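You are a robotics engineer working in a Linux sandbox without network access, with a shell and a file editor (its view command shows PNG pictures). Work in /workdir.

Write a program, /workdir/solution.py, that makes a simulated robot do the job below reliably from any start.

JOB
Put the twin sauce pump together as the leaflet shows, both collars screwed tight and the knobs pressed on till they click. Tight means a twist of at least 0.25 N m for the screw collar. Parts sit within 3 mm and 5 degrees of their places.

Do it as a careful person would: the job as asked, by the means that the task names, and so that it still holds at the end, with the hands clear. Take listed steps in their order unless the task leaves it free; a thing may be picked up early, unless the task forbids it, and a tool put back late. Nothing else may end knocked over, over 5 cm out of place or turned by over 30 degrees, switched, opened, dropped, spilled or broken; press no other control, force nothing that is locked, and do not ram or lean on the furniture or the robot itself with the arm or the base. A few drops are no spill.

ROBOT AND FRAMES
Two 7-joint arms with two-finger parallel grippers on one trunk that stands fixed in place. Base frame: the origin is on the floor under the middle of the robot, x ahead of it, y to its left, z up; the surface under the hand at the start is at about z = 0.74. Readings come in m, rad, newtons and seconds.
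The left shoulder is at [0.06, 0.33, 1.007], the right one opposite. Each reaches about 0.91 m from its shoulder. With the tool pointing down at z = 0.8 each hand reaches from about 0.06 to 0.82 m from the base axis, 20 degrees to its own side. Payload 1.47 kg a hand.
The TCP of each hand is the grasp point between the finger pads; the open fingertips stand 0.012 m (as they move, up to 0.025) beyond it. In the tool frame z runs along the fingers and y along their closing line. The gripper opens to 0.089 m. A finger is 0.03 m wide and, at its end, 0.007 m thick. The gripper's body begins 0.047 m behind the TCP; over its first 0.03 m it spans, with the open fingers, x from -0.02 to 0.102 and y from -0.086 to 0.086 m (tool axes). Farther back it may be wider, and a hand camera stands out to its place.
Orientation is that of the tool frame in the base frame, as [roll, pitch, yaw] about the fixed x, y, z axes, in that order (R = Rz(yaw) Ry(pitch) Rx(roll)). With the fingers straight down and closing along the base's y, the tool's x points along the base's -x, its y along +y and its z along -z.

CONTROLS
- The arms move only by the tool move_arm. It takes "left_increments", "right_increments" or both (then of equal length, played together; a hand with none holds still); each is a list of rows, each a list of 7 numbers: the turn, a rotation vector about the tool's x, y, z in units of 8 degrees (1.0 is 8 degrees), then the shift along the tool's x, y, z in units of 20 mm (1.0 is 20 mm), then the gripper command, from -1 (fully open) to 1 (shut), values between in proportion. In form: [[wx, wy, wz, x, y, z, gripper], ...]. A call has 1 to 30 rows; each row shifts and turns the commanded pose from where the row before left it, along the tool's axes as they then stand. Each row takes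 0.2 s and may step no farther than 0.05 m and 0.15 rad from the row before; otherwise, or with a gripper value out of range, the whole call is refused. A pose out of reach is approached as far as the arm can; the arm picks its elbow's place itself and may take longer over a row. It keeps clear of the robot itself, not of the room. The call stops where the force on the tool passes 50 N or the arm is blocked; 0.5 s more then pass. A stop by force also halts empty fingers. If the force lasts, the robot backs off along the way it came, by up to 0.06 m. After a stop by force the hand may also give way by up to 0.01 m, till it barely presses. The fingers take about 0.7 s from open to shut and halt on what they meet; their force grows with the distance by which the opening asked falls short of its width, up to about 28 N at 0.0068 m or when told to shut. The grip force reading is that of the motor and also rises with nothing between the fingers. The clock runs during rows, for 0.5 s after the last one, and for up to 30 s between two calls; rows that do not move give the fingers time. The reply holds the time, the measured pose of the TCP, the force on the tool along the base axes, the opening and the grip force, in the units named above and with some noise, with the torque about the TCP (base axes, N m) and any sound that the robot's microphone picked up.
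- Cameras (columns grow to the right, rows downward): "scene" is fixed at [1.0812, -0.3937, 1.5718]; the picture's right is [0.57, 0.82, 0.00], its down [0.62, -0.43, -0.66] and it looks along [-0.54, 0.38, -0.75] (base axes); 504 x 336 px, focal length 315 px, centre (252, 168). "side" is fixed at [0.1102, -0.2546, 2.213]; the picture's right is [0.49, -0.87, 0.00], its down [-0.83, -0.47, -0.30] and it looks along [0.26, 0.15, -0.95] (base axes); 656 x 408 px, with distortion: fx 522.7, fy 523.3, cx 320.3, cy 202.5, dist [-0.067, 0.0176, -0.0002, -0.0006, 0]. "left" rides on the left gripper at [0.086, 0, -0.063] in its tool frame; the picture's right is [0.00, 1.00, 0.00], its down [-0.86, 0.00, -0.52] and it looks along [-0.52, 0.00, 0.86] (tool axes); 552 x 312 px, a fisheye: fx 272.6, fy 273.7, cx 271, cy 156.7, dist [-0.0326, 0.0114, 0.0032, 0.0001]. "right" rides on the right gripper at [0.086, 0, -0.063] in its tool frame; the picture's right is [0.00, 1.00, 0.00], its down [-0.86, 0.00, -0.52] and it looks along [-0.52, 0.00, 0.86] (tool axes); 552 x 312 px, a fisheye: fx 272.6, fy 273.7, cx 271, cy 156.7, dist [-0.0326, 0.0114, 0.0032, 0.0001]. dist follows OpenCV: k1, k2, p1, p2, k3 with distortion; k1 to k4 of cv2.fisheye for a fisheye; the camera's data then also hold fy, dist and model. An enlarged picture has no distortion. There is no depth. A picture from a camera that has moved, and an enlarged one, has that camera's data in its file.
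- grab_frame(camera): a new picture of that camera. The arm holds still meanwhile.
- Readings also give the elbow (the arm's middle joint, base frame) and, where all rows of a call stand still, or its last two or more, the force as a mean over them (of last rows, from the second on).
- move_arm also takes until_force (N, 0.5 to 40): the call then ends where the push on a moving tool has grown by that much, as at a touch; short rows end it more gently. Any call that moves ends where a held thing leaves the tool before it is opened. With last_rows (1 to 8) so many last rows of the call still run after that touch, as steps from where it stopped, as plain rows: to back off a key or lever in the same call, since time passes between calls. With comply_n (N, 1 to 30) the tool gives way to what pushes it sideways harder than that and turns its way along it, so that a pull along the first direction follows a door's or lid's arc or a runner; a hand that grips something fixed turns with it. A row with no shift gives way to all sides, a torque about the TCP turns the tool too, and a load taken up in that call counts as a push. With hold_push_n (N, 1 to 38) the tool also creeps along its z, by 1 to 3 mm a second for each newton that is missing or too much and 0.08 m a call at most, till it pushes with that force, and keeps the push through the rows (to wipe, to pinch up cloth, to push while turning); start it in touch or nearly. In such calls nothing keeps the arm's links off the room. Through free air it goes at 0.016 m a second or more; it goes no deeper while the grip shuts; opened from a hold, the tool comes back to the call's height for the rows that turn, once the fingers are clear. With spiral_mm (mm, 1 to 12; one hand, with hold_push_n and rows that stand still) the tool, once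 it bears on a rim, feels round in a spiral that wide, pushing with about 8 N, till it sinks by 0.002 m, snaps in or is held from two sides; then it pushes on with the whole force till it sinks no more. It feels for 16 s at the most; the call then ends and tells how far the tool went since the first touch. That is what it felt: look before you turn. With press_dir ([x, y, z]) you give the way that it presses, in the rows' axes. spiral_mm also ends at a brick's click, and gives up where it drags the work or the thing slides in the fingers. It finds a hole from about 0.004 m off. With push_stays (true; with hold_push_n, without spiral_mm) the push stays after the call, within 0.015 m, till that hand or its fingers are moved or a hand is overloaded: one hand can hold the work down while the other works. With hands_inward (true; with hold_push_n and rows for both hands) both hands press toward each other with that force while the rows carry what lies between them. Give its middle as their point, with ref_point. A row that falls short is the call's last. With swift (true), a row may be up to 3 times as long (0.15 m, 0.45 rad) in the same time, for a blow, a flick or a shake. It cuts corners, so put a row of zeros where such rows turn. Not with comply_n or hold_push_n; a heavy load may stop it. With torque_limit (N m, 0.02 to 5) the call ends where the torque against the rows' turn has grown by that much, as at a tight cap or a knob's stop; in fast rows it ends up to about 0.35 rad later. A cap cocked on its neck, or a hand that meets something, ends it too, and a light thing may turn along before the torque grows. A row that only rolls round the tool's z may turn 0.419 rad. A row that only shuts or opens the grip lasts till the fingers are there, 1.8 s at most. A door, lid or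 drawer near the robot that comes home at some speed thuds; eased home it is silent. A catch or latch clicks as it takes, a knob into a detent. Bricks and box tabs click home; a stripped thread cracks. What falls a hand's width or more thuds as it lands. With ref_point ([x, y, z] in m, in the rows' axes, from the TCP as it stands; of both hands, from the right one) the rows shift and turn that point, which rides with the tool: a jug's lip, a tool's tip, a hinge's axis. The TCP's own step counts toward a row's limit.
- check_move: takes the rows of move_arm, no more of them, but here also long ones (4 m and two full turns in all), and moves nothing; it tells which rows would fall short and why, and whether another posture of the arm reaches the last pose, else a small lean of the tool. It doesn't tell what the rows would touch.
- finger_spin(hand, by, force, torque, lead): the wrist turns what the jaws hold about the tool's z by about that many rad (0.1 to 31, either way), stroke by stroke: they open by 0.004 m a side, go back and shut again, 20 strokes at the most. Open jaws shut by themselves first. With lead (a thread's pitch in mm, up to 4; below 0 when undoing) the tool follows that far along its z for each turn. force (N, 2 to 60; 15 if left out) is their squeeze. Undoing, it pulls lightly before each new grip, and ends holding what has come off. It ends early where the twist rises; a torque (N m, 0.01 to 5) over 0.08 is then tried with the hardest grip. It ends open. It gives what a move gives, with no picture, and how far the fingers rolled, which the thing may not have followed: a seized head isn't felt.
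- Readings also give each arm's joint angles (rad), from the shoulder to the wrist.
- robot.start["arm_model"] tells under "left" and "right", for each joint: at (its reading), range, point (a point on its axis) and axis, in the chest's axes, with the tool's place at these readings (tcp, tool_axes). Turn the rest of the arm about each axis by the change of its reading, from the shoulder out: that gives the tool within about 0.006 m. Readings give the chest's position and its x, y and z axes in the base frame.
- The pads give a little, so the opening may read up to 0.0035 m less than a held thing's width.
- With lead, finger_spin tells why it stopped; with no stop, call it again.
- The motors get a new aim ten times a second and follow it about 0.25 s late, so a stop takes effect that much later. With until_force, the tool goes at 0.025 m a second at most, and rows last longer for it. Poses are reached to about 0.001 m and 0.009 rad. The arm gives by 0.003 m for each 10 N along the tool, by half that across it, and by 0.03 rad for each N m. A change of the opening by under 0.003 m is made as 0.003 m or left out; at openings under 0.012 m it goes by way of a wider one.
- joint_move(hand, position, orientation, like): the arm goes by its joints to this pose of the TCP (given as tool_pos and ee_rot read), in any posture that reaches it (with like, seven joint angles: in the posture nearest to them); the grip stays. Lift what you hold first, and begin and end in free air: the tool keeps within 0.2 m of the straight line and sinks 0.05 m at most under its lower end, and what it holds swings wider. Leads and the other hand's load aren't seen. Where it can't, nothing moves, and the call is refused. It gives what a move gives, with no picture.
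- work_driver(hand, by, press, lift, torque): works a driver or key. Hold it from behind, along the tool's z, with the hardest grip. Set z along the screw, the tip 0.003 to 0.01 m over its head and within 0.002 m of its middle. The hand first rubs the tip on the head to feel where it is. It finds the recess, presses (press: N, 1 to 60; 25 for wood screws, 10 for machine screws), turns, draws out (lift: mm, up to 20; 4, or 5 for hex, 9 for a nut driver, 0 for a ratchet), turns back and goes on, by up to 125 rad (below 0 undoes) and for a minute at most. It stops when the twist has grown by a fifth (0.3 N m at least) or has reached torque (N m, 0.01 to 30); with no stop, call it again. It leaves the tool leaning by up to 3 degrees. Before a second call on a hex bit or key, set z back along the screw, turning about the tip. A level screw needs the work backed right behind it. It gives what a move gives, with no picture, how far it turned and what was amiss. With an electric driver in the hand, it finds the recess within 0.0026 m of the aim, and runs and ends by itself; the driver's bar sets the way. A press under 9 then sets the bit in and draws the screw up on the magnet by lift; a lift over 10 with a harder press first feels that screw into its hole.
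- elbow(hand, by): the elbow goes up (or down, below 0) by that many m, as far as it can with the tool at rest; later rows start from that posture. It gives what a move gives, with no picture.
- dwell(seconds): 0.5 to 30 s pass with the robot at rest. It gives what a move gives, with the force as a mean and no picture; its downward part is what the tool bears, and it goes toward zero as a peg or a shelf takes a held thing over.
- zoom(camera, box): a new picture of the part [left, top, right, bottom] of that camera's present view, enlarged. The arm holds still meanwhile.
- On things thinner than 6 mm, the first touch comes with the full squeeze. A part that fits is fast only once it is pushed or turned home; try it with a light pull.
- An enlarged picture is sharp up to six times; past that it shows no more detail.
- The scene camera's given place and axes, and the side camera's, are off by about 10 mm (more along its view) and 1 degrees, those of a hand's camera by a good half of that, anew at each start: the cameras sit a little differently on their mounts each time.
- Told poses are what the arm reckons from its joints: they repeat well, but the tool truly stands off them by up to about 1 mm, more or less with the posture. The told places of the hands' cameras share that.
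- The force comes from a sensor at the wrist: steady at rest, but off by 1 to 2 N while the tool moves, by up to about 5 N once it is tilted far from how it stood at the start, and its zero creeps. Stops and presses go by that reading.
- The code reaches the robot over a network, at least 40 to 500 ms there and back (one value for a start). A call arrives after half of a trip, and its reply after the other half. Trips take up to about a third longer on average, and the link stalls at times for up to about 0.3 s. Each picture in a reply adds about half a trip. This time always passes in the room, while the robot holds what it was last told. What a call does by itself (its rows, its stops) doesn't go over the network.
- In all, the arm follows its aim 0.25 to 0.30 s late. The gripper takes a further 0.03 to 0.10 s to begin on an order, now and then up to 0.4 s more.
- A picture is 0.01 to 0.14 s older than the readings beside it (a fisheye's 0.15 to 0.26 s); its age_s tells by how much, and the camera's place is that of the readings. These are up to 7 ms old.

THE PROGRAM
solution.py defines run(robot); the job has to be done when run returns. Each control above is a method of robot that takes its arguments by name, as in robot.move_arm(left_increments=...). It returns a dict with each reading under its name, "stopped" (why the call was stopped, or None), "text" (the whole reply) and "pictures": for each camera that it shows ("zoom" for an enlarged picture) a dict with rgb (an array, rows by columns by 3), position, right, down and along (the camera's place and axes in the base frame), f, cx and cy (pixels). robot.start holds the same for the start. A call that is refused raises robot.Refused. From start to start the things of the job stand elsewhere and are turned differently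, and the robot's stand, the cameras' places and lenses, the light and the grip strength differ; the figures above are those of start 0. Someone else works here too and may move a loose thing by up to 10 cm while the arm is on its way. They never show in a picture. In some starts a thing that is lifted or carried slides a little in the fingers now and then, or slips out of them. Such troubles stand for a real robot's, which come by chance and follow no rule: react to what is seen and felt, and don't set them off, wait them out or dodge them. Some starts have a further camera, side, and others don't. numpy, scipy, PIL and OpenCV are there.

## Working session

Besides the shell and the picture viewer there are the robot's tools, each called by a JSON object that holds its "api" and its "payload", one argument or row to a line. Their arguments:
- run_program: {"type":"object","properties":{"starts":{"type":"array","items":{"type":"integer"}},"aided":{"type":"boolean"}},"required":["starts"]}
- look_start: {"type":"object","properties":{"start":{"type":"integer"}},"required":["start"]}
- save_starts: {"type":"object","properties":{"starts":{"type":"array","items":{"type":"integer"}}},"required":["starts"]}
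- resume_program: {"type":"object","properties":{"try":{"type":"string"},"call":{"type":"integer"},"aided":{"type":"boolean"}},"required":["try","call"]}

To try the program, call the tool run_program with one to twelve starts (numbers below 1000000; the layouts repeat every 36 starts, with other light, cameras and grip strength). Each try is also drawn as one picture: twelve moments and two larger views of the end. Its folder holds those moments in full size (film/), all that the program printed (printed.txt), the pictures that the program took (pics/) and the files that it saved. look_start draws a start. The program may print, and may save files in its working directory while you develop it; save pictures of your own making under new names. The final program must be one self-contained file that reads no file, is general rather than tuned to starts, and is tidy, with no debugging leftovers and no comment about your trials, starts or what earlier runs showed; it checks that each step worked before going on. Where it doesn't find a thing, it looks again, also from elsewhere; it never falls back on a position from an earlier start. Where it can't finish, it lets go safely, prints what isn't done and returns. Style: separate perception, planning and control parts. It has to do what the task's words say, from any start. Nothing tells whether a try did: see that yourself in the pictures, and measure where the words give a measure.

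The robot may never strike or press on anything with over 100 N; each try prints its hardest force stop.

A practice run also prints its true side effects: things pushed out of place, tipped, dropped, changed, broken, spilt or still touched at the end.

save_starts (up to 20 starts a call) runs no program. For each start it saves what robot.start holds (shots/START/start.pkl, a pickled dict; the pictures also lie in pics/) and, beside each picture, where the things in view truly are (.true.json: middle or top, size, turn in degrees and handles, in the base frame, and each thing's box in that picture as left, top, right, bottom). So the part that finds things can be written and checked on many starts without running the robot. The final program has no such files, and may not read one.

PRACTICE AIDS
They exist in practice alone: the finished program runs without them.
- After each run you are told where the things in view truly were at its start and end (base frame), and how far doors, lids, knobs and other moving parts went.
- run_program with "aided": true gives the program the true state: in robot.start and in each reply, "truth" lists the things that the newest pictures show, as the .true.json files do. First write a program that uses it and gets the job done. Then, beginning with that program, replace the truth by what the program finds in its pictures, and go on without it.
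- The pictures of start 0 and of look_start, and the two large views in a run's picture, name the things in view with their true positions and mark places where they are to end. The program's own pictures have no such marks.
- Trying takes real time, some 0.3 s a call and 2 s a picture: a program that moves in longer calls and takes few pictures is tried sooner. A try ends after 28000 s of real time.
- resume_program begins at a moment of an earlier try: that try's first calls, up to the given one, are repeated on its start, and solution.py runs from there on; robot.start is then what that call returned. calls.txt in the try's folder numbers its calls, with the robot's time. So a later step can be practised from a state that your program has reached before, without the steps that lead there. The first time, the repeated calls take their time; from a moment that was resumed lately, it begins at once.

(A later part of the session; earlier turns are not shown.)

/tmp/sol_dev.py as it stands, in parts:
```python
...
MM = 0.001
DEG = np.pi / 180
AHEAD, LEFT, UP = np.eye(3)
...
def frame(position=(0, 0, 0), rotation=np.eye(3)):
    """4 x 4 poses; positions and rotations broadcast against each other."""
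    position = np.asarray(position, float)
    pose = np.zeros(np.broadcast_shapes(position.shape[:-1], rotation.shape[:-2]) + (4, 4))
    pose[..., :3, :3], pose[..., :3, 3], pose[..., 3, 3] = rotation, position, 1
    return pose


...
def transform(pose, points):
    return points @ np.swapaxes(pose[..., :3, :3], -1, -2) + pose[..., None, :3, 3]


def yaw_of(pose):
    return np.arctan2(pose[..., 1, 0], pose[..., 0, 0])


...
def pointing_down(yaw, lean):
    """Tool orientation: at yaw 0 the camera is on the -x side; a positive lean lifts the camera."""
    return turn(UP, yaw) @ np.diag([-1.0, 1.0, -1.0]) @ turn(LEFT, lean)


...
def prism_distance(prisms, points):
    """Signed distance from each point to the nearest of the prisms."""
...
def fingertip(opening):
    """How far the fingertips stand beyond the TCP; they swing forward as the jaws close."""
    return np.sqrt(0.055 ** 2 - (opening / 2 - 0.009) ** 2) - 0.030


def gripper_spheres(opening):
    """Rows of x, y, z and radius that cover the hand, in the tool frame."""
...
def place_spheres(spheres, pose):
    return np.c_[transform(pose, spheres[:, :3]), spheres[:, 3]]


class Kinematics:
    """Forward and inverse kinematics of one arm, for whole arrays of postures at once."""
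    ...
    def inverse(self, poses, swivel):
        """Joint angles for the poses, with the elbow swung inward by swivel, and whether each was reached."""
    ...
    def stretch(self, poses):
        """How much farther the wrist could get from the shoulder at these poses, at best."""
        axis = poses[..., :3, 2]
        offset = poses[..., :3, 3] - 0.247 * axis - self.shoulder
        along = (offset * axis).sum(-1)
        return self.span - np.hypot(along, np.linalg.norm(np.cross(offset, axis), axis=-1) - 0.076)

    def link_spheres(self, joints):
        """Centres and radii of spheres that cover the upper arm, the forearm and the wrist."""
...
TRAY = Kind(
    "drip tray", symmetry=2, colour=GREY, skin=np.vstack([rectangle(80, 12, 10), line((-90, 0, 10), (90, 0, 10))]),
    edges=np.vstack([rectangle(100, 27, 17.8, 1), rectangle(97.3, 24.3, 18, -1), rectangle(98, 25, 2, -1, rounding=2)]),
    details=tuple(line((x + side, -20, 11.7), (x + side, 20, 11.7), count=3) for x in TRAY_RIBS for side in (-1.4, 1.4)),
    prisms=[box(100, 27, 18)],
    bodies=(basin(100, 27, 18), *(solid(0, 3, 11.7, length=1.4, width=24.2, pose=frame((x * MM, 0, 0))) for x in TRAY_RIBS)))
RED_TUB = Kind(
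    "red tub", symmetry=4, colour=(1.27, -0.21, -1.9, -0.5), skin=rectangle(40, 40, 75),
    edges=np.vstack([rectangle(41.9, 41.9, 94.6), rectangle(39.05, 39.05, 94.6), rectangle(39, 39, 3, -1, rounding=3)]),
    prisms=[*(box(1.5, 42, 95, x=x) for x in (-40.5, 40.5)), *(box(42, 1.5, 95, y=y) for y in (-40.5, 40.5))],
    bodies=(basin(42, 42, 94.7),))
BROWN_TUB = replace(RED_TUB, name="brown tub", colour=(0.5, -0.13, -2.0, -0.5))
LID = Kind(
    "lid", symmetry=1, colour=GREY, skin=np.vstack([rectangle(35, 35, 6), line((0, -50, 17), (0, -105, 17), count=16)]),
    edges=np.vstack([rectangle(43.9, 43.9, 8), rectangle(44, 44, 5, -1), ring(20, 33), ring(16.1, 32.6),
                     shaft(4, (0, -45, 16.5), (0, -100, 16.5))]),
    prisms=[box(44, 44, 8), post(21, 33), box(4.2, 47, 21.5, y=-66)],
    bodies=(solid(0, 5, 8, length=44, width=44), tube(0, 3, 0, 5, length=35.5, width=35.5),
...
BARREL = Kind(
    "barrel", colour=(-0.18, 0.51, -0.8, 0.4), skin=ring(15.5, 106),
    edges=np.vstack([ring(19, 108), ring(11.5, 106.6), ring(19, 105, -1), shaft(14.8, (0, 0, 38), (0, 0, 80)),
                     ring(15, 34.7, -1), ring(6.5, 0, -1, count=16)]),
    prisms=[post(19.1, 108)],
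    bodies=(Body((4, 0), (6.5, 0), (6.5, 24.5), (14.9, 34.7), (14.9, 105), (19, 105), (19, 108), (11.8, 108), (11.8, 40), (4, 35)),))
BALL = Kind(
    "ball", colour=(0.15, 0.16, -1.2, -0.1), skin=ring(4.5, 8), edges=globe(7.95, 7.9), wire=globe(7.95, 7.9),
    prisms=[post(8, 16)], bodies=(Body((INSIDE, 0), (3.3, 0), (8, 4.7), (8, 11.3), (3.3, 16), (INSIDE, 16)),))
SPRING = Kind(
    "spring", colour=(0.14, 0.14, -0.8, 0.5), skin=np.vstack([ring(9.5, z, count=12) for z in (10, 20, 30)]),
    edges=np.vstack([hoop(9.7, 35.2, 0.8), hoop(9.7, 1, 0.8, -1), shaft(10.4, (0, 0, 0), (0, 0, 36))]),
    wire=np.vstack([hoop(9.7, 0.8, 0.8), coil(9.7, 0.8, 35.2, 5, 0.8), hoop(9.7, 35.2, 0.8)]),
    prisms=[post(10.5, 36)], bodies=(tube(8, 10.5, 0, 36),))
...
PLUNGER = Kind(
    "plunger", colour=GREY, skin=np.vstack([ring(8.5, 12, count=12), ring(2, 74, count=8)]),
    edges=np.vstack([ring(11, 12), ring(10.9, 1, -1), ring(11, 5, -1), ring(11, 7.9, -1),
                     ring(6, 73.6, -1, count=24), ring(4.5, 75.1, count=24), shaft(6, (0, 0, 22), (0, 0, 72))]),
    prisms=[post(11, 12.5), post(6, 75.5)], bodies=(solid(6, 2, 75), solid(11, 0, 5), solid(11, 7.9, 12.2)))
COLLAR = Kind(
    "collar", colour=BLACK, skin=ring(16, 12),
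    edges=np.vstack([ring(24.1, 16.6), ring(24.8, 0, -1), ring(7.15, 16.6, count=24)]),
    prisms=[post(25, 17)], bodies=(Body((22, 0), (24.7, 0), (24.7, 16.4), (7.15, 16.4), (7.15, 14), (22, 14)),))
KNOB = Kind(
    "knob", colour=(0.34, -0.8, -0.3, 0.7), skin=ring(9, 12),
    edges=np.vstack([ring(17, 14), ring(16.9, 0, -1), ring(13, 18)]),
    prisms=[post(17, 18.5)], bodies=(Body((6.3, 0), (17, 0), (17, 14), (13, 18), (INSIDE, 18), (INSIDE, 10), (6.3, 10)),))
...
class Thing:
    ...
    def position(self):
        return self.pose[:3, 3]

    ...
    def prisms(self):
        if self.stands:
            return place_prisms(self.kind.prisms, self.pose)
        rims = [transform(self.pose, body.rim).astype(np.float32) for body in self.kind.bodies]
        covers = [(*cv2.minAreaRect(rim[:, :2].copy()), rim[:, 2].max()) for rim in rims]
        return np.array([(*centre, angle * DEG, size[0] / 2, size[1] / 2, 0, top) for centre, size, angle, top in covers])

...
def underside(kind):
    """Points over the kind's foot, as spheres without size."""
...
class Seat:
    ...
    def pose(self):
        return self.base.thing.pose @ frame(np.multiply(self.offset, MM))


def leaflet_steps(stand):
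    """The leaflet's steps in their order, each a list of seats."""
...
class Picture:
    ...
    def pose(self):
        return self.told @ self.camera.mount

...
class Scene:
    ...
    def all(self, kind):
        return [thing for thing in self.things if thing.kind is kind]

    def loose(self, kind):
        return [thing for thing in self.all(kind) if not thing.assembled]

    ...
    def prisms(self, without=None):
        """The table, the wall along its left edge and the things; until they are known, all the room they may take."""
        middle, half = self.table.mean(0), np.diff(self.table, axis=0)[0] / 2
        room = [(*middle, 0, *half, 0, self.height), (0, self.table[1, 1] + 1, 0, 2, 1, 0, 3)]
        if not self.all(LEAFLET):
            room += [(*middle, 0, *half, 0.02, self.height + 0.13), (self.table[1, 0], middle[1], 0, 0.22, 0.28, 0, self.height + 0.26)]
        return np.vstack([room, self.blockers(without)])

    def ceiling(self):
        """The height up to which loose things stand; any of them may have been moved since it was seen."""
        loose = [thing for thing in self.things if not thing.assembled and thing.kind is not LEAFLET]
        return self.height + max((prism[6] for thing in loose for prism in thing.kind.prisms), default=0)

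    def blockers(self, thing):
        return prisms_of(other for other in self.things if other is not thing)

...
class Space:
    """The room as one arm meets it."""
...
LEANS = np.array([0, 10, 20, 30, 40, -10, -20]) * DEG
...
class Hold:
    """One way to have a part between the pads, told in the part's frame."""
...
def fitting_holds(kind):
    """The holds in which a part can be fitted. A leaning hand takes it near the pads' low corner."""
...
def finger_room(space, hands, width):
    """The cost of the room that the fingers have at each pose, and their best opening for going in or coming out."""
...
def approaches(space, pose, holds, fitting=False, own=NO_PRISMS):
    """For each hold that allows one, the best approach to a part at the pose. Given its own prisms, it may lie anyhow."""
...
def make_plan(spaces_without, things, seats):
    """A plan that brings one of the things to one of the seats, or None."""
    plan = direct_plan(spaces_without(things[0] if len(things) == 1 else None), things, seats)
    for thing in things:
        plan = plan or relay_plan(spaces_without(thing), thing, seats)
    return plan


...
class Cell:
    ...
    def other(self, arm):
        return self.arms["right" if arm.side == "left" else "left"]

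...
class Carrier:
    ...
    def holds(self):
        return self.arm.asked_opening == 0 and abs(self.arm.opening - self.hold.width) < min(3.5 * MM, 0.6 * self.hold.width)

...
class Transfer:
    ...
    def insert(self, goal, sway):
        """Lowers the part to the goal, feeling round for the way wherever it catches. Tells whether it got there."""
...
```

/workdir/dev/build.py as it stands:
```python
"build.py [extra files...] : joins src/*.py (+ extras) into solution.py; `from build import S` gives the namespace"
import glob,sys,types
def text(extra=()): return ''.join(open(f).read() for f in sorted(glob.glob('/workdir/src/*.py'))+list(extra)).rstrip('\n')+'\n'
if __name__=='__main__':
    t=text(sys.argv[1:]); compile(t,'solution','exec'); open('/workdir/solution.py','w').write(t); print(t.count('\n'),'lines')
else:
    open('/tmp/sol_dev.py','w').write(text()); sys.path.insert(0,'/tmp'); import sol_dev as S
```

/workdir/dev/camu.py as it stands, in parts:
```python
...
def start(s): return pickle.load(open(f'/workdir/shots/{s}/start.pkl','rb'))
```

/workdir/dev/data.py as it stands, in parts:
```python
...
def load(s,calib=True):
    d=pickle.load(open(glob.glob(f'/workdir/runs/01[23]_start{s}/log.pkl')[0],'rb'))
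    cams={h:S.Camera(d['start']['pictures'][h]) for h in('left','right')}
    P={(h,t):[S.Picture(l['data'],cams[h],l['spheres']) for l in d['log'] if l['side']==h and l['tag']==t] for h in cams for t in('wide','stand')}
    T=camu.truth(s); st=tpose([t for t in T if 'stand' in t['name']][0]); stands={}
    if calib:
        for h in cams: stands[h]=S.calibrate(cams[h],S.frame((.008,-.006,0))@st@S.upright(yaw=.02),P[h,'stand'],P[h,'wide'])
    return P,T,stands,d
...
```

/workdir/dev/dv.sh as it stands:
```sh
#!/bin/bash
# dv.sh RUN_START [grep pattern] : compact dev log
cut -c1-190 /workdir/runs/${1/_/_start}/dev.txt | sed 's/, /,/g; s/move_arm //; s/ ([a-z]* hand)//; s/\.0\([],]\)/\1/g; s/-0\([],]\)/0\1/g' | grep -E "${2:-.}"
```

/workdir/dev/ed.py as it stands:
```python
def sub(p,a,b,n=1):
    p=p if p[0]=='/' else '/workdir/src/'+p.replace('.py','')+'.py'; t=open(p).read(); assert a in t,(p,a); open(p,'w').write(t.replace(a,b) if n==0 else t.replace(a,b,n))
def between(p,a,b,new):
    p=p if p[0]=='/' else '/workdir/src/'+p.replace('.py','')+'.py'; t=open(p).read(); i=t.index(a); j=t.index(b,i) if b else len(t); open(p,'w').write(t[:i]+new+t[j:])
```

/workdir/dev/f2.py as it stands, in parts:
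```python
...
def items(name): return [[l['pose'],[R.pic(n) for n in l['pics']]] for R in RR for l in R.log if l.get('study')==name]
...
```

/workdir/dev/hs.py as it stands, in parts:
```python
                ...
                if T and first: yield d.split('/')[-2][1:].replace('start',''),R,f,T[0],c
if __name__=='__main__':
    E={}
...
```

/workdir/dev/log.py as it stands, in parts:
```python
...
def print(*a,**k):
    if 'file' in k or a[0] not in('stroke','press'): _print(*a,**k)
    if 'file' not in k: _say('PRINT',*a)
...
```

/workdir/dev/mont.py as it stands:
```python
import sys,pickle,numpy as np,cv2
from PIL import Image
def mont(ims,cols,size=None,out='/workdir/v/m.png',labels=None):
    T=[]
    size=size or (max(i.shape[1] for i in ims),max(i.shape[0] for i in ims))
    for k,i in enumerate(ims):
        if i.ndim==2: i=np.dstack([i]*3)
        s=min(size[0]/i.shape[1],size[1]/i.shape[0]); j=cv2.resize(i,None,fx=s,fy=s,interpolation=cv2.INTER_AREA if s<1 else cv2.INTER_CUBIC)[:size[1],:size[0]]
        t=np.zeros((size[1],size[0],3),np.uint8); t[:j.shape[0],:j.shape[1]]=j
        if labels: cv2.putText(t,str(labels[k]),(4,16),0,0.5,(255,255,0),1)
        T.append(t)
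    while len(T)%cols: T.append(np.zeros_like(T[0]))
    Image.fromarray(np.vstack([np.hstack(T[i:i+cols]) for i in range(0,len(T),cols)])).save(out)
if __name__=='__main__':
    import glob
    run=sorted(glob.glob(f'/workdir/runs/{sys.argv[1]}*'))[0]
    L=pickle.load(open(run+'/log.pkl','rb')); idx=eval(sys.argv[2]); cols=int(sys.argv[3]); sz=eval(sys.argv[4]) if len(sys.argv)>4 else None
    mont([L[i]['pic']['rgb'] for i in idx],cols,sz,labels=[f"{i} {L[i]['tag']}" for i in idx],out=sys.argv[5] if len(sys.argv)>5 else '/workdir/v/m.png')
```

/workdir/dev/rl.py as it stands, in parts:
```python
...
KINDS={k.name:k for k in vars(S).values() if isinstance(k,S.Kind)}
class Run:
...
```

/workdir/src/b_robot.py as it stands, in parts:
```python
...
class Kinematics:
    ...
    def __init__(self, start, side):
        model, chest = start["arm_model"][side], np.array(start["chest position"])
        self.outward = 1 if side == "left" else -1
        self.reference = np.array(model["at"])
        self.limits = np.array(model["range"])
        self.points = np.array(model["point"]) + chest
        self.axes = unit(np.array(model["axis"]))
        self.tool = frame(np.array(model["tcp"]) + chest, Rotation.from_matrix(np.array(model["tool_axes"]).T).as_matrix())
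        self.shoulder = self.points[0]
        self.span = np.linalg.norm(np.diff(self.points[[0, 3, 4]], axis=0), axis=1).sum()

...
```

```bash
cd /workdir; dev/dv.sh 025_9 "update|PLAN" | cut -c1-260 | head -20; cat dev/t8.py | head -40; ls dev
```

```text
[76] update leaflet[816,-25] red tub[691,-189] brown tub[638,472] rack[500,275] rack[467,-135] drip tray[492,27] lid[811,438] lid[774,-352] barrel[459,357] barrel[587,-375] collar[
[76] PLAN drip tray right w54 lean 0 cost 0.1/0.7 open 63/63 lift 0.14/0.14 clock 158.1
[97] PLAN red tub right w3 lean 30 cost 0.0/0.0 open 21/21 lift 0.14/0.14 clock 234.9
[141] PLAN brown tub left w3 lean 20 cost 0.0/0.0 open 21/21 lift 0.14/0.14 clock 319.9
[165] update leaflet[816,-25] rack[500,274] rack[467,-135] lid[811,437] lid[774,-352] barrel[459,357] barrel[587,-375] collar[760,244] collar[643,-290] knob[579,-275] knob[579,331
[178] PLAN brown tub left w3 lean 20 cost 0.0/0.0 open 21/21 lift 0.14/0.14 clock 394.7
[199] PLAN lid right w42 lean 20 cost 0.0/0.0 open 60/60 lift 0.14/0.05 clock 460.3
[221] PLAN none lid
[235] update leaflet[816,-25] rack[500,274] rack[467,-135] barrel[459,357] barrel[587,-375] collar[760,244] collar[643,-290] knob[579,-275] knob[579,331] ball[467,-135] ball[500,2
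[247] PLAN none lid
[260] update leaflet[816,-25] rack[500,275] rack[467,-135] barrel[459,357] barrel[587,-375] collar[760,244] collar[643,-290] knob[579,-275] knob[579,331] ball[467,-135] ball[500,2
[272] PLAN lid left w42 lean 20 cost 1.7/0.0 open 60/60 lift 0.14/0.05 clock 646.5
[298] update leaflet[816,-25] rack[500,275] rack[467,-135] barrel[459,357] barrel[587,-375] collar[760,244] collar[643,-290] knob[579,-275] knob[579,331] ball[467,-135] ball[500,2
[311] PLAN none lid
from data import *
import time,sys
OUT={}
_l=S.likeness; RAT=[]
def lk(kind,pose,pictures,blockers=S.NO_PRISMS):
    r=_l(kind,pose,pictures,blockers); RAT.append((r,pose)); return r
S.likeness=lk
for s in eval(sys.argv[1]) if len(sys.argv)>1 else STARTS:
    P,T,st,d=fast(s); W=P['left','wide']+P['right','wide']; t0=time.time()
    B=S.find_table(W,.74); M=S.TableMap(W,B,(st['left'][2,3]+st['right'][2,3])/2); known=[]; txt=''
    for k,n in S.INVENTORY.items():
        RAT.clear(); f=S.find(k,M,known,n); known+=f
        tr=[true_pose(t) for t in T if getattr(S,KN[t['name']]) is k]
        err=max([min([np.linalg.norm((p-x.pose)[:2,3]) for x in f],default=1)+(min(abs(S.wrap(S.yaw_of(p)-S.yaw_of(x.pose),2*np.pi/k.symmetry)) for x in f)>.05 if k.symmetry and f else 0) for p in tr],default=0)
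        good=[r for r,p in RAT if any(p is x.pose for x in f)]
        bad=[r for r,p in RAT if all(np.linalg.norm((p-x.pose)[:2,3])>.015 for x in f)]
        txt+=f"{k.name[:4]} {' '.join(f'{r*100:.0f}' for r in good)}{'/%.0f'%(max(bad)*100) if bad else ''}{' !!%.0f'%(err*1000) if err>.003 or len(f)<n else ''}|"
    print(s,round(time.time()-t0),txt,flush=True); OUT[s]=(B,[(x.kind.name,x.pose) for x in known])
__pycache__
ba.py
build.py
c1.py
cache.py
calib.pkl
camu.py
cl.py
cmp.py
cs.py
d1.pkl
d1.py
d2.pkl
d2.py
d3.pkl
d3.py
d4.py
data.py
dimfit.py
drop.py
dshow.py
dv.sh
e1.py
e2.py
e3.py
e4.py
e5.py
e6.py
e7.py
ed.py
f1.py
f2.py
f3.py
grid.py
h1.py
h2.py
h3.py
h4.py
h5.py
hs.py
inject.py
kin.py
lib0.py
lib1.py
log.py
meet_test.py
mont.py
oc.py
p1.py
p2.py
r1.py
rl.py
rt.py
scenes.pkl
sh.py
slips.py
src_before_rescue
t1.py
t10.py
t11.py
t12.py
t13.py
t14.py
t15.py
t16.py
t17.py
t2.py
t3.py
t4.py
t5.py
t6.py
t7.py
t8.py
t9.py
tr.py
x1.py
x2.py
```

```bash
cd /workdir/dev; grep -l scenes.pkl *.py; tail -5 t8.py; cat t13.py | head -40; python3 -c "
import pickle; d=pickle.load(open('scenes.pkl','rb')); print(sorted(d)); print([k for k,_ in d[0][1]])"; cat data.py | head -40; ls ../shots/0 ../shots/0/pics
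```

```text
t10.py
t9.py
        err=max([min([np.linalg.norm((p-x.pose)[:2,3]) for x in f],default=1)+(min(abs(S.wrap(S.yaw_of(p)-S.yaw_of(x.pose),2*np.pi/k.symmetry)) for x in f)>.05 if k.symmetry and f else 0) for p in tr],default=0)
        good=[r for r,p in RAT if any(p is x.pose for x in f)]
        bad=[r for r,p in RAT if all(np.linalg.norm((p-x.pose)[:2,3])>.015 for x in f)]
        txt+=f"{k.name[:4]} {' '.join(f'{r*100:.0f}' for r in good)}{'/%.0f'%(max(bad)*100) if bad else ''}{' !!%.0f'%(err*1000) if err>.003 or len(f)<n else ''}|"
    print(s,round(time.time()-t0),txt,flush=True); OUT[s]=(B,[(x.kind.name,x.pose) for x in known])
from data import *
import sys
def crops(s,kind,pos,half=.06):
    P,T,st,d=fast(s); W=P['left','wide']+P['right','wide']; pose=S.settle(kind,S.upright(np.array(pos)/1000),W); out=[]
    print(s,kind.name,pose[:3,3].round(4),'sup',S.support(kind.edges,pose,W,S.NO_PRISMS,.0008),'col',S.colour_share(kind,pose,W),S.find_table(W,.74).round(3).tolist())
    for p in W:
        u=p.project(pose[None,:3,3]+(0,0,.025))[0]; r=40
        if not(0<u[0]<552 and 0<u[1]<552): continue
        im=draw(p,[(kind.edges,pose)],3); im=cv2.copyMakeBorder(im,3*r,3*r,3*r,3*r,0); u=(u*3).astype(int)
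        out.append(im[u[1]:u[1]+6*r,u[0]:u[0]+6*r])
    return (out+[np.zeros((240,240,3),np.uint8)]*6)[:6]
ims=crops(0,S.PLUNGER,(971,357,740))+crops(0,S.PLUNGER,(335,274,740))+crops(0,S.SPRING,(344,-126,740))
mont(ims,6,(240,240))
[0, 4, 6, 9, 12, 14, 15, 19, 21, 22, 25, 27, 28, 31]
['stand', 'leaflet', 'red tub', 'brown tub', 'rack', 'rack', 'drip tray', 'lid', 'lid', 'barrel', 'barrel', 'collar', 'collar', 'knob', 'knob', 'ball', 'ball', 'plunger', 'plunger', 'spring', 'spring']
from build import S
import pickle,glob,numpy as np,cv2,camu
from mont import mont
STARTS=[0,28,4,9,14,15,19,22,25,27,31,12,6,21]
def tpose(t,z=.74): return S.upright((*t['centre'][:2],z),np.radians(t['yaw']))
def load(s,calib=True):
    d=pickle.load(open(glob.glob(f'/workdir/runs/01[23]_start{s}/log.pkl')[0],'rb'))
    cams={h:S.Camera(d['start']['pictures'][h]) for h in('left','right')}
    P={(h,t):[S.Picture(l['data'],cams[h],l['spheres']) for l in d['log'] if l['side']==h and l['tag']==t] for h in cams for t in('wide','stand')}
    T=camu.truth(s); st=tpose([t for t in T if 'stand' in t['name']][0]); stands={}
    if calib:
        for h in cams: stands[h]=S.calibrate(cams[h],S.frame((.008,-.006,0))@st@S.upright(yaw=.02),P[h,'stand'],P[h,'wide'])
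    return P,T,stands,d
def draw(pic,items,k=1,blockers=S.NO_PRISMS):
    im=cv2.resize(np.clip(pic.rgb,0,255).astype(np.uint8),None,fx=k,fy=k,interpolation=cv2.INTER_CUBIC)
    for edges,pose in items:
        o=S.Outline(edges,pose,pic,blockers)
        for u in o.pixels: cv2.circle(im,tuple(int(x) for x in ((u+.5)*k-.5)*16),20,(255,0,255),-1,cv2.LINE_AA,4)
    return im
def fast(s):
    P,T,_,d=load(s,False); C=pickle.load(open('/workdir/dev/calib.pkl','rb'))[s]
    for (h,t),ps in P.items():
        for p in ps: p.camera.mount=C['mount'][h]; p.mask_robot()
    return P,T,C['stand'],d
KN={'drip tray':'TRAY','red tub':'RED_TUB','brown tub':'BROWN_TUB','spout lid':'LID','pump barrel':'BARREL','valve ball':'BALL','spring':'SPRING','plunger':'PLUNGER','screw collar':'COLLAR','push knob':'KNOB','pump stand':'STAND'}
def true_pose(t):
    p=tpose(t,.74+(.021 if 'ball' in t['name'] else .005 if t['centre'][2]==.799 else 0))
    return p@S.frame((0,.033,0)) if 'lid' in t['name'] else p
def fit_dims(model,dims,free,items,spread,reaches=(4,3,2,1.5,1,.7),dspread=5.):
    "items: list of [pose,pictures]; model(**dims)->edges (constant sample count)"
    n=len(free); x=np.zeros(n+6*len(items)); sp=np.r_[[dspread]*n,np.tile(spread,len(items))]
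    D=lambda x:dict(dims,**{k:dims[k]+x[i] for i,k in enumerate(free)})
    PO=lambda x,j:items[j][0]@S.nudge(x[n+6*j:n+6*j+6])
    def pts(e,pose,pic):
        rays=e[:,:3]-S.transform(np.linalg.inv(pose),pic.eye[None]); return e[:,:3]+e[:,9:]*S.unit(np.cross(e[:,3:6],rays))
    for r in reaches:
        e=model(**D(x)); seen=[]
        for j,(pose,pics) in enumerate(items):
            for o in S.outlines(e,PO(x,j),pics):
                al=pts(e,PO(x,j),o.picture); idx=np.linalg.norm(al[None]-o.points[:,None],axis=2).argmin(1); seen.append((j,o.match(r/1000),idx))
../shots/0:
pics
start.pkl

../shots/0/pics:
000_left.json
000_left.png
000_left.true.json
000_right.json
000_right.png
000_right.true.json
000_scene.json
000_scene.png
000_scene.true.json
000_side.json
000_side.png
000_side.true.json
```

```bash
cd /workdir/dev; cp -r ../src src_025; python3 - <<'E'
from ed import *
between('c_things','@dataclass(frozen=True)\nclass Handling:','# Where a part that has fallen','''@dataclass(frozen=True)
class Handling:
    grips: list
    release: float  # The hand takes it down to this height over its seat.
    entry: float  # From this height over its seat on, it is within what it goes into.
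    narrows: tuple = ()  # At these heights it may catch.

    @property
    def home(self):
        """Within this height over its release, it has passed all the narrows."""
        return min([(narrow - self.release) / 2 for narrow in self.narrows if narrow > self.release] + [8 * MM])


def handling_in_mm(grips, release, entry, *narrows):
    return Handling(grips, release * MM, entry * MM, tuple(height * MM for height in narrows))


def grips(width, lowest, xs=(0,), ys=(0,), headings=(0,), cost=0.0):
    """Grips from above: the width between the pads, the place of the fingertips, the heading and the cost."""
    return [(width * MM, np.array([x, y, lowest]) * MM, heading * DEG, cost) for x, y, heading in itertools.product(xs, ys, headings)]


TRAY_GRIPS = grips(54, 7.5) + grips(54, 7.5, xs=(-38, 38), cost=1) + grips(2.8, 4.5, headings=(90,), cost=2)
TUB_GRIPS = grips(3, 68, ys=(-40.5, 40.5)) + grips(3, 68, xs=(-12, 12), ys=(-40.5, 40.5), cost=0.3)
LID_GRIPS = (grips(42, 11, headings=(-90, 90)) + grips(42, 11, headings=(-120, -105, -75, -60, 60, 75, 105, 120), cost=0.2)
             + grips(42, 22.5, headings=(-40, -20, 0, 20, 40, 140, 160, 180, 200, 220), cost=1))
HANDLING = {
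    TRAY: handling_in_mm(TRAY_GRIPS, 0, 5, 5, 0),
    RED_TUB: handling_in_mm(TUB_GRIPS, 0, 32, 32, 0),
    BROWN_TUB: handling_in_mm(TUB_GRIPS, 0, 32, 32, 0),
    LID: handling_in_mm(LID_GRIPS, 0, 5, 5, 0),
    BARREL: handling_in_mm(grips(37, 96), 11.5, 105, 76),
    BALL: handling_in_mm(grips(16, 1), 74.5, 73),
    SPRING: handling_in_mm(grips(21, 19), 39.5, 56, 56),
    PLUNGER: handling_in_mm(grips(11.5, 48), 1, 21, 20),
    COLLAR: handling_in_mm(grips(50, 3), 6.8, 69, 55.5, 12, 6.8),
    KNOB: handling_in_mm(grips(33.6, 2.5), 1.5, 9.5, 9.5, 1.5),
}


''')
between('i_grasp','    handling, holds = HANDLING[kind], []','    return holds','''    holds = []
    for (width, tips, heading, cost), lean in itertools.product(HANDLING[kind].grips, LEANS):
        aside = np.clip(30 * MM * np.sin(lean), -7 * MM, 7 * MM)
        rotation = pointing_down(heading, lean)
        tool = frame(tips + (15 * MM - abs(aside)) * abs(np.sin(lean)) * UP - rotation @ (-aside, 0, fingertip(width)), rotation)
        holds.append(Hold(kind, tool, UP, width, cost + (lean / 0.6) ** 2 * (1 if lean > 0 else 5)))
''')
E
cat > pl.py <<'E'
"offline planning of whole jobs; pl.py STARTS [displacements per thing]"
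import sys,time,os
from oc import *
from multiprocessing import Pool
def scenes():
    if os.path.exists('/tmp/allscenes.pkl'): D=pickle.load(open('/tmp/allscenes.pkl','rb'))
    else: D={}
    for d in sorted(glob.glob('/workdir/runs/0[2-9]*_start*')):
        s=int(d.split('start')[1])%36
        if s in D and D[s][3] or int(d[14:17])<22 or not os.path.exists(d+'/log.pkl'): continue
        R=pickle.load(open(d+'/log.pkl','rb')); L=[l for l in R['log'] if 'things' in l]
        if L and len(L[0]['things'])==21: D[s]=(L[0]['table'],[(a,p) for a,p,_ in L[0]['things']],{k:v for k,v in R['start'].items() if k in('arm_model','chest position')},True)
    for s,(B,T) in pickle.load(open('scenes.pkl','rb')).items():
        if s not in D: D[s]=(B,T,{k:v for k,v in pickle.load(open(f'../shots/{s}/start.pkl','rb')).items() if k in('arm_model','chest position')},False)
    pickle.dump(D,open('/tmp/allscenes.pkl','wb')); return D
def parked(K,o):
    P=S.frame((.30,.27 if o>0 else -.36,1.18),S.pointing_down(o*np.array([120])*S.DEG,0)); q,ok=K.inverse(P,0.); q=q[0]
    return np.vstack([np.column_stack(K.link_spheres(q)),S.place_spheres(S.gripper_spheres(.089),P[0])])
def setup(s):
    B,T,st,_=D[s]; sc=object.__new__(S.Scene); sc.table=B; sc.things=[S.Thing(KINDS[a],p.copy(),a=='stand') for a,p in T]; sc.height=sc.things[0].pose[2,3]
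    K={h:S.Kinematics(st,h) for h in('left','right')}; other={'left':parked(K['right'],-1),'right':parked(K['left'],1)}
    return sc,lambda without:{h:S.Space(K[h],sc.prisms(without),other[h],sc.ceiling()) for h in K}
def displace(sc,th,rng):
    old=th.pose
    for _ in range(50):
        a=rng.uniform(0,7); d=rng.uniform(.04,.1); th.pose=S.frame((d*np.cos(a),d*np.sin(a),0))@old
        f=S.transform(th.pose,S.underside(th.kind)[:,:3])+(0,0,.002)
        if S.prism_distance(sc.blockers(th),f).min()>.006 and S.prism_distance(th.prisms,np.vstack([S.transform(o.pose,S.underside(o.kind)[:,:3]) for o in sc.things if o is not th and o.kind is not S.LEAFLET])+(0,0,.002)).min()>.006 and (f[:,:2]>sc.table[0]+.01).all() and (f[:,:2]<sc.table[1]-.01).all(): return True
    th.pose=old
def job(s):
    sc,sp=setup(s); out=f'{s}: '; rng=np.random.default_rng(s); bad=[]; n=0; tt=0
    for seats in S.leaflet_steps(sc.things[0]):
        while empty:=[x for x in seats if x.thing is None]:
            k=empty[0].kind; E=[x for x in empty if x.kind is k]; t=time.time(); p=S.make_plan(sp,sc.loose(k),E); tt=max(tt,time.time()-t)
            if p is None: return out+f'NONE {k.name}',n,bad
            out+=f"{k.name[:3]}{'R' if len(p.legs)>1 else ''}{p.cost:.1f} " if p.cost>SHOW else ''
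            th=p.thing; old=th.pose
            for _ in range(ND if k not in(S.BALL,) else 0):
                if displace(sc,th,rng):
                    q=S.make_plan(sp,[th],E); n+=1
                    if q is None:
                        picks=[len(S.approaches(x,th.pose,S.fitting_holds(k))) for x in sp(th).values()]
                        bad.append(f"{k.name[:3]}{np.round(th.position[:2]*1000).astype(int).tolist()}{picks}".replace(', ',','))
                th.pose=old
            th.pose,th.assembled,p.seat.thing=p.seat.pose,True,th
    return out+f'({tt:.0f}s)',n,bad
D=scenes(); ND=int(sys.argv[2]) if len(sys.argv)>2 else 0; SHOW=2.0
if __name__=='__main__':
    with Pool(2) as pool:
        N=M=0
        for o,n,bad in pool.imap(job,eval(sys.argv[1])): print(o,*bad,flush=True); N+=n; M+=len(bad)
    print(M,'of',N)
E
export OMP_NUM_THREADS=1 OPENBLAS_NUM_THREADS=1; time python3 pl.py "sorted(D)"
```

```text
0: (3s)
2: (2s)
3: (3s)
4: (2s)
5: (2s)
6: (3s)
7: (2s)
8: (2s)
9: (1s)
10: (1s)
11: (2s)
12: (2s)
14: (2s)
15: (1s)
16: (2s)
17: (2s)
18: (2s)
19: (2s)
20: (2s)
21: (2s)
22: (1s)
25: (2s)
27: (2s)
28: (2s)
31: (2s)
0 of 0
real	4m1.057s
user	7m40.318s
sys	0m1.217s
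```

```bash
cd /workdir/dev; export OMP_NUM_THREADS=1 OPENBLAS_NUM_THREADS=1; time python3 pl.py "sorted(D)[::2]" 2
```

```text
0: (2s)
3: (2s)
5: (2s)
7: (2s) lid[535,508][0,0]
9: (1s) lid[773,459][0,0]
11: (2s) lid[822,411][0,0]
14: (2s)
16: (2s)
18: (1s)
20: (2s) lid[725,416][0,0]
22: (2s)
27: (2s)
31: (2s)
4 of 388
real	4m15.479s
user	8m18.758s
sys	0m0.386s
```

```bash
cd /workdir/dev; export OMP_NUM_THREADS=1 OPENBLAS_NUM_THREADS=1; cat > /tmp/a.py <<'E'
import sys; sys.argv=sys.argv[:1]; sys.path.insert(0,'/workdir/dev')
from pl import *
for s,xy in((20,(725,416)),(7,(535,508)),(9,(773,459)),(11,(822,411))):
    sc,sp=setup(s); th=min(sc.all(S.LID),key=lambda t:np.linalg.norm(t.position[:2]*1000-xy)); old=th.position.copy(); th.pose[:2,3]=np.array(xy)/1000
    print(s,old.round(3),np.degrees(S.yaw_of(th.pose)).round(),sc.table.round(3).tolist(),[(o.kind.name,np.round((o.position-th.position)[:2]*1000).tolist()) for o in sc.things if o is not th and np.linalg.norm((o.position-th.position)[:2])<.13])
    x=sp(th)['left']; H=S.fitting_holds(S.LID); hands=np.array([th.pose@h.tool for h in H])
    st=x.kinematics.stretch(hands); room=S.finger_room(x,hands,.042)[0]; print(' stretch ok',(st>.008).sum(),'room ok',np.isfinite(room).sum(),'both',((st>.008)&np.isfinite(room)).sum())
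E
python3 /tmp/a.py
```

```text
20 [0.692 0.362 0.74 ] 97.0 [[0.312, -0.636], [0.964, 0.484]] []
 stretch ok 108 room ok 39 both 29
7 [0.551 0.421 0.74 ] -121.0 [[0.308, -0.536], [0.96, 0.584]] []
 stretch ok 140 room ok 56 both 56
9 [0.811 0.438 0.74 ] -159.0 [[0.412, -0.536], [1.06, 0.584]] []
 stretch ok 52 room ok 105 both 31
11 [0.779 0.321 0.74 ] -117.0 [[0.36, -0.636], [1.012, 0.484]] []
 stretch ok 27 room ok 50 both 10
```

```bash
cd /workdir/dev; export OMP_NUM_THREADS=1 OPENBLAS_NUM_THREADS=1; ./dv.sh 025_12 | tail -22; cat rt.py; cat > /tmp/a.py <<'E'
import sys; sys.path.insert(0,'/workdir/dev')
from oc import *
R=Run('025_start12')
for n in range(395,425):
    if n in R.calls:
        l=R.calls[n]; print(n,l['call'],np.round(l['reply']['right_joint angles'],2),np.round(l['reply']['right_tool_pos'],3),np.round(l['reply']['right_elbow'],2))
print(R.start['arm_model']['right']['range'])
E
python3 /tmp/a.py
```

```text
[420] seated collar 1 d[0,-2,1.2] r[-0.9,0.3,0] sup 0.80
[420] PLAN collar right w50 lean 0 cost 0.0/0.0 open 68/68 lift 0.05/0.11 clock 972.0
[420] PRINT Trouble: there is no free route for the arm
[420] PLAN collar right w50 lean 0 cost 0.0/0.0 open 68/68 lift 0.05/0.11 clock 972.0
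[420] PRINT Trouble: there is no free route for the arm
[420] PLAN collar right w50 lean 0 cost 0.0/0.0 open 68/68 lift 0.05/0.11 clock 972.0
[420] PRINT Trouble: there is no free route for the arm
[420] PLAN collar right w50 lean 0 cost 0.0/0.0 open 68/68 lift 0.05/0.11 clock 972.0
[420] PRINT Trouble: there is no free route for the arm
[420] PLAN collar right w50 lean 0 cost 0.0/0.0 open 68/68 lift 0.05/0.11 clock 972.0
[420] PRINT Trouble: there is no free route for the arm
[420] PLAN collar right w50 lean 0 cost 0.0/0.0 open 68/68 lift 0.05/0.11 clock 972.0
[420] PRINT Trouble: there is no free route for the arm
[420] PLAN collar right w50 lean 0 cost 0.0/0.0 open 68/68 lift 0.05/0.11 clock 972.0
[420] PRINT Trouble: there is no free route for the arm
[420] PLAN collar right w50 lean 0 cost 0.0/0.0 open 68/68 lift 0.05/0.11 clock 972.0
[420] PRINT Trouble: there is no free route for the arm
[420] PLAN collar right w50 lean 0 cost 0.0/0.0 open 68/68 lift 0.05/0.11 clock 972.0
[420] PRINT Trouble: there is no free route for the arm
[420] PRINT Giving up: there is no free route for the arm
[421] PRINT Not done,still to be fitted: collar,knob,knob
[421] END wall 1214 cpu 128 clock 989.5
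"route benchmark between viewpoints"
from oc import *
import time
rng=np.random.default_rng(0); tot=[0,0,0,0]; t0=time.time()
for nm,n in(('024_start5',260),('024_start2',400),('024_start7',300),('024_start4',100)):
    R=Run(nm); c=cell_at(R,n)
    for a in c.arms.values():
        o=c.other(a); poses=S.frame((0.30,0.27 if o.side=='left' else -.36,1.18),S.pointing_down(o.kinematics.outward*np.array([90,120,150])*S.DEG,0))
        j,k=c.space(o).postures(poses[:,None]); j=j[k.argmin(),0]
        c.parked[o]=np.vstack([np.column_stack(o.kinematics.link_spheres(j)),S.place_spheres(S.gripper_spheres(.089),o.kinematics.forward(j)[2])])
        sp=c.space(a); lo,hi=c.scene.table; bad=0; N=0; none=0
        for _ in range(14):
            tg=np.array([rng.uniform(lo[0],.8),rng.uniform(0,hi[1]-.04) if a.side=='left' else rng.uniform(lo[1],0),.77])
            J=[sp.viewpoint(tg,a.kinematics.outward*y*S.DEG,l*S.DEG,d) for y,l,d in list(S.NEAR_VIEWS)+[(y,l,.24) for y,l in S.CLOSE_STANCES]]
            none+=sum(j is None for j in J); J=[j for j in J if j is not None]; cur=J[0] if J else None
            for j in J[1:]:
                r=sp.route(cur,j,S.gripper_spheres(.089)); N+=1
                if r is None: bad+=1
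                else: cur=r[-1]; tot[2]+=len(r)
        print(nm,a.side,'wall',hi[1].round(2),N,'bad',bad,'noview',none,round(time.time()-t0),flush=True); tot[0]+=N; tot[1]+=bad
print(tot)
395 move_arm [ 1.27  1.46 -1.81  1.57  1.46  1.82  0.44] [ 0.603 -0.122  0.895] [ 0.19 -0.07  1.05]
396 move_arm [ 1.28  1.51 -1.86  1.59  1.5   1.84  3.06] [ 0.601 -0.122  0.894] [ 0.19 -0.06  1.04]
397 move_arm [ 1.28  1.51 -1.86  1.58  1.5   1.84  3.06] [ 0.601 -0.122  0.894] [ 0.19 -0.06  1.04]
398 move_arm [ 1.26  1.48 -1.83  1.56  1.48  1.84  0.44] [ 0.603 -0.122  0.894] [ 0.2  -0.07  1.05]
399 move_arm [ 1.26  1.48 -1.83  1.56  1.48  1.84  0.44] [ 0.603 -0.122  0.894] [ 0.2  -0.07  1.05]
400 move_arm [ 1.28  1.52 -1.86  1.58  1.51  1.85  3.06] [ 0.602 -0.122  0.893] [ 0.19 -0.07  1.04]
401 move_arm [ 1.28  1.52 -1.86  1.59  1.51  1.85  3.06] [ 0.601 -0.122  0.893] [ 0.19 -0.06  1.04]
402 move_arm [ 1.26  1.49 -1.84  1.57  1.49  1.85  0.44] [ 0.603 -0.122  0.895] [ 0.2  -0.07  1.05]
403 move_arm [ 1.26  1.48 -1.84  1.56  1.49  1.85  0.44] [ 0.603 -0.122  0.895] [ 0.2  -0.07  1.05]
404 move_arm [ 1.27  1.52 -1.87  1.59  1.52  1.86  3.06] [ 0.602 -0.122  0.894] [ 0.19 -0.07  1.04]
405 move_arm [ 1.28  1.53 -1.87  1.59  1.52  1.85  3.06] [ 0.602 -0.122  0.892] [ 0.19 -0.06  1.03]
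406 move_arm [ 1.25  1.51 -1.86  1.56  1.52  1.87  0.44] [ 0.603 -0.121  0.893] [ 0.2  -0.07  1.04]
407 move_arm [ 1.25  1.51 -1.86  1.56  1.52  1.87  0.44] [ 0.603 -0.122  0.895] [ 0.2  -0.07  1.04]
408 move_arm [ 1.27  1.52 -1.86  1.59  1.52  1.86  1.9 ] [ 0.602 -0.122  0.894] [ 0.19 -0.07  1.04]
409 move_arm [ 1.27  1.53 -1.88  1.59  1.53  1.87  3.05] [ 0.602 -0.122  0.894] [ 0.19 -0.07  1.03]
410 move_arm [ 1.27  1.53 -1.88  1.59  1.53  1.86  3.05] [ 0.602 -0.122  0.893] [ 0.19 -0.06  1.03]
411 move_arm [ 1.25  1.5  -1.85  1.56  1.51  1.87  0.44] [ 0.603 -0.122  0.894] [ 0.2  -0.07  1.04]
412 move_arm [ 1.25  1.51 -1.86  1.56  1.51  1.87  0.44] [ 0.603 -0.122  0.894] [ 0.2  -0.07  1.04]
413 move_arm [ 1.27  1.51 -1.86  1.58  1.52  1.86  1.52] [ 0.603 -0.123  0.894] [ 0.19 -0.07  1.04]
414 move_arm [ 1.27  1.51 -1.86  1.58  1.52  1.86  1.52] [ 0.603 -0.123  0.894] [ 0.19 -0.07  1.04]
415 move_arm [ 1.26  1.51 -1.86  1.58  1.52  1.86  1.27] [ 0.603 -0.122  0.894] [ 0.2  -0.07  1.04]
416 move_arm [ 1.26  1.51 -1.86  1.58  1.52  1.86  1.27] [ 0.603 -0.122  0.894] [ 0.2  -0.07  1.04]
417 move_arm [ 1.27  1.5  -1.84  1.58  1.5   1.84  1.48] [ 0.603 -0.122  0.894] [ 0.19 -0.07  1.04]
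418 move_arm [ 1.27  1.5  -1.84  1.58  1.5   1.84  1.48] [ 0.603 -0.121  0.894] [ 0.19 -0.07  1.04]
419 move_arm [ 1.23  1.4  -1.91  1.48  1.44  1.92  1.5 ] [ 0.603 -0.122  0.954] [ 0.2  -0.08  1.07]Traceback (most recent call last):
  File "/tmp/a.py", line 6, in <module>
    l=R.calls[n]; print(n,l['call'],np.round(l['reply']['right_joint angles'],2),np.round(l['reply']['right_tool_pos'],3),np.round(l['reply']['right_elbow'],2))
                                             ~~~~~~~~~~^^^^^^^^^^^^^^^^^^^^^^
KeyError: 'right_joint angles'
```

```bash
cd /workdir/dev; export OMP_NUM_THREADS=1 OPENBLAS_NUM_THREADS=1; cat > /tmp/a.py <<'E'
import sys; sys.path.insert(0,'/workdir/dev')
from oc import *
R=Run('025_start12')
for n in range(372,396):
    l=R.calls[n]
    if 'right_joint angles' in l['reply']: print(n,l['call'],np.round(l['reply']['right_joint angles'],2),np.round(l['reply']['right_tool_pos'],3),np.round(l['reply']['right_elbow'],2))
print(R.start['arm_model']['right']['range'])
E
python3 /tmp/a.py
```

```text
372 joint_move [ 0.38  0.37 -0.01  1.45  0.    1.32  1.97] [ 0.603 -0.122  1.006] [ 0.2  -0.27  1.26]
373 dwell [ 0.38  0.37 -0.01  1.45  0.    1.32  1.97] [ 0.602 -0.122  1.005] [ 0.2  -0.27  1.26]
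375 move_arm [ 0.38  0.37 -0.01  1.46  0.01  1.32  1.97] [ 0.603 -0.12   1.005] [ 0.2  -0.27  1.26]
376 move_arm [ 0.38  0.38 -0.01  1.56  0.01  1.2   1.97] [ 0.602 -0.12   0.961] [ 0.21 -0.27  1.26]
377 move_arm [ 0.38  0.43 -0.01  1.66  0.01  1.04  1.96] [ 0.603 -0.119  0.899] [ 0.22 -0.27  1.25]
378 move_arm [ 0.38  0.42 -0.01  1.68  0.02  1.03  1.96] [ 0.602 -0.121  0.902] [ 0.22 -0.27  1.25]
379 move_arm [ 0.38  0.43 -0.01  1.68  0.02  1.03  1.96] [ 0.603 -0.12   0.899] [ 0.22 -0.27  1.25]
380 move_arm [ 0.38  0.42 -0.01  1.67  0.02  1.04  1.96] [ 0.603 -0.12   0.902] [ 0.22 -0.27  1.25]
381 move_arm [ 0.38  0.43 -0.02  1.67  0.02  1.03  1.96] [ 0.603 -0.121  0.899] [ 0.22 -0.27  1.25]
382 move_arm [ 0.38  0.42 -0.02  1.67  0.02  1.04  1.96] [ 0.602 -0.121  0.902] [ 0.22 -0.27  1.25]
383 move_arm [ 0.38  0.43 -0.02  1.68  0.02  1.03  1.96] [ 0.603 -0.121  0.898] [ 0.22 -0.27  1.25]
384 move_arm [ 0.38  0.43 -0.02  1.66  0.01  1.04  1.96] [ 0.603 -0.119  0.9  ] [ 0.22 -0.27  1.25]
385 move_arm [ 0.38  0.44 -0.02  1.66  0.01  1.04  1.96] [ 0.603 -0.119  0.899] [ 0.22 -0.27  1.25]
386 move_arm [ 0.38  0.42 -0.02  1.68  0.02  1.04  1.96] [ 0.6   -0.12   0.902] [ 0.21 -0.27  1.25]
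387 move_arm [ 0.38  0.42 -0.02  1.68  0.02  1.03  1.96] [ 0.601 -0.12   0.899] [ 0.22 -0.27  1.25]
388 move_arm [ 0.38  0.43 -0.02  1.66  0.02  1.04  1.96] [ 0.604 -0.121  0.902] [ 0.22 -0.27  1.25]
389 move_arm [ 0.38  0.43 -0.02  1.66  0.02  1.04  1.96] [ 0.604 -0.12   0.9  ] [ 0.22 -0.27  1.25]
390 move_arm [ 0.38  0.42 -0.02  1.67  0.02  1.04  1.96] [ 0.603 -0.122  0.904] [ 0.22 -0.27  1.25]
391 move_arm [ 0.38  0.43 -0.02  1.68  0.02  1.02  1.95] [ 0.603 -0.122  0.896] [ 0.22 -0.27  1.25]
392 move_arm [ 1.28  1.52 -1.86  1.59  1.5   1.84  3.06] [ 0.601 -0.121  0.894] [ 0.19 -0.07  1.04]
393 move_arm [ 1.28  1.52 -1.86  1.59  1.5   1.84  3.06] [ 0.601 -0.122  0.895] [ 0.19 -0.06  1.04]
394 move_arm [ 1.27  1.46 -1.81  1.57  1.47  1.82  0.44] [ 0.603 -0.122  0.895] [ 0.19 -0.07  1.05]
395 move_arm [ 1.27  1.46 -1.81  1.57  1.46  1.82  0.44] [ 0.603 -0.122  0.895] [ 0.19 -0.07  1.05]
[[-3.05433, 3.05433], [-2.02458, 2.05949], [-3.05433, 3.05433], [-0.05236, 3.15905], [-3.05433, 3.05433], [-1.65806, 3.10669], [-3.05433, 3.05433]]
```

```bash
cd /workdir/dev; export OMP_NUM_THREADS=1 OPENBLAS_NUM_THREADS=1; ./dv.sh 025_12 | awk -F'[][]' '$2>=358 && $2<=393' | cut -c1-170;  ./dv.sh 025_12 "lid" | cut -c1-150; grep -c . ../runs/025_start12/dev.txt
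```

```text
[361] confirm lid True d[0,0.2,0] r[0,0,0] sup 0.75
[361] confirm plunger True d[0,0.6,0] r[0,0,0] sup 0.78
[366] confirm collar True d[0.7,0.1,0.3] r[0,0,0] sup 0.84
[374] held collar d[1.5,0.3,-0.9] r[-0.2,0.5,0] sup 0.84
[377]    right STOP row 28: touch [] ([602.6,-119.2,898.9],[0.1,-0.2,0.1],[0.01,0.03,0.03],48.9)
[379]    right STOP row 8: touch [] ([602.6,-120.2,898.7],[-0.3,-0.1,-0.4],[-0.03,0.01,0.02],48.9)
[381]    right STOP row 7: touch [] ([603.2,-120.9,899],[-0.6,-0.4,-0.5],[0.06,0,0.01],48.9)
[383]    right STOP row 8: touch [] ([602.8,-120.8,898],[-0.1,-0.2,-0.9],[0.04,-0.03,0.02],48.9)
[385]    right STOP row 6: touch [] ([603.3,-118.7,899.4],[-0.6,-1.1,-0.5],[0.11,0.02,0.02],48.9)
[387]    right STOP row 7: touch [] ([601.4,-119.8,899.4],[0.2,-0.5,-1],[0.07,-0.01,0.03],48.9)
[389]    right STOP row 7: touch [] ([604.2,-120.4,900.3],[-0.2,-0.2,-0.2],[0.03,0.03,0.02],48.9)
[391]    right STOP row 9: touch [] ([602.6,-122.2,896],[-0.1,0,-0.2],[0.06,0,0.03],48.9)
[391] insert True d[0.2,-1.8,1.5] r[0.1,-0.1,0.3] F [-0.1,0,-0.2] sway [-0.1,1]
[392] PRINT stroke 2.62 False 0.01 [ 0.3  0.4 -2.2] [ 601.2 -121.1  894.5] 0.0484
[76] update leaflet[780,-100] red tub[680,-324] brown tub[669,137] rack[409,109] rack[428,-227] drip tray[482,-21] lid[587,-485] lid[584,333] barrel[4
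[139] PLAN lid right w42 lean 0 cost 0.0/0.0 open 60/60 lift 0.14/0.05 clock 331.2
[147] confirm lid True d[0.3,-0.3,0.8] r[0,0,0.5] sup 0.71
[154] held lid d[0.2,0.1,-0.1] r[-0.1,-0.2,0.1] sup 0.66
[160] seated lid 1 d[0.4,0.7,0.1] r[0.4,0.5,-0.5] sup 0.72
[160] PLAN lid left w42 lean 0 cost 0.1/0.0 open 60/60 lift 0.14/0.05 clock 374.1
[168] confirm lid True d[0.6,-1,0.3] r[0,0,-0.1] sup 0.68
[176] held lid d[-0.3,0,-0.4] r[0.1,-0.5,0.2] sup 0.67
[182] seated lid 1 d[0.5,0,0.2] r[0.1,0.4,0] sup 0.70
[186] confirm lid True d[-0.2,0,0] r[0,0,-0.1] sup 0.74
[207] confirm lid True d[0.3,0.2,0] r[0,0,-0.1] sup 0.79
[361] confirm lid True d[0,0.2,0] r[0,0,0] sup 0.75
129
```

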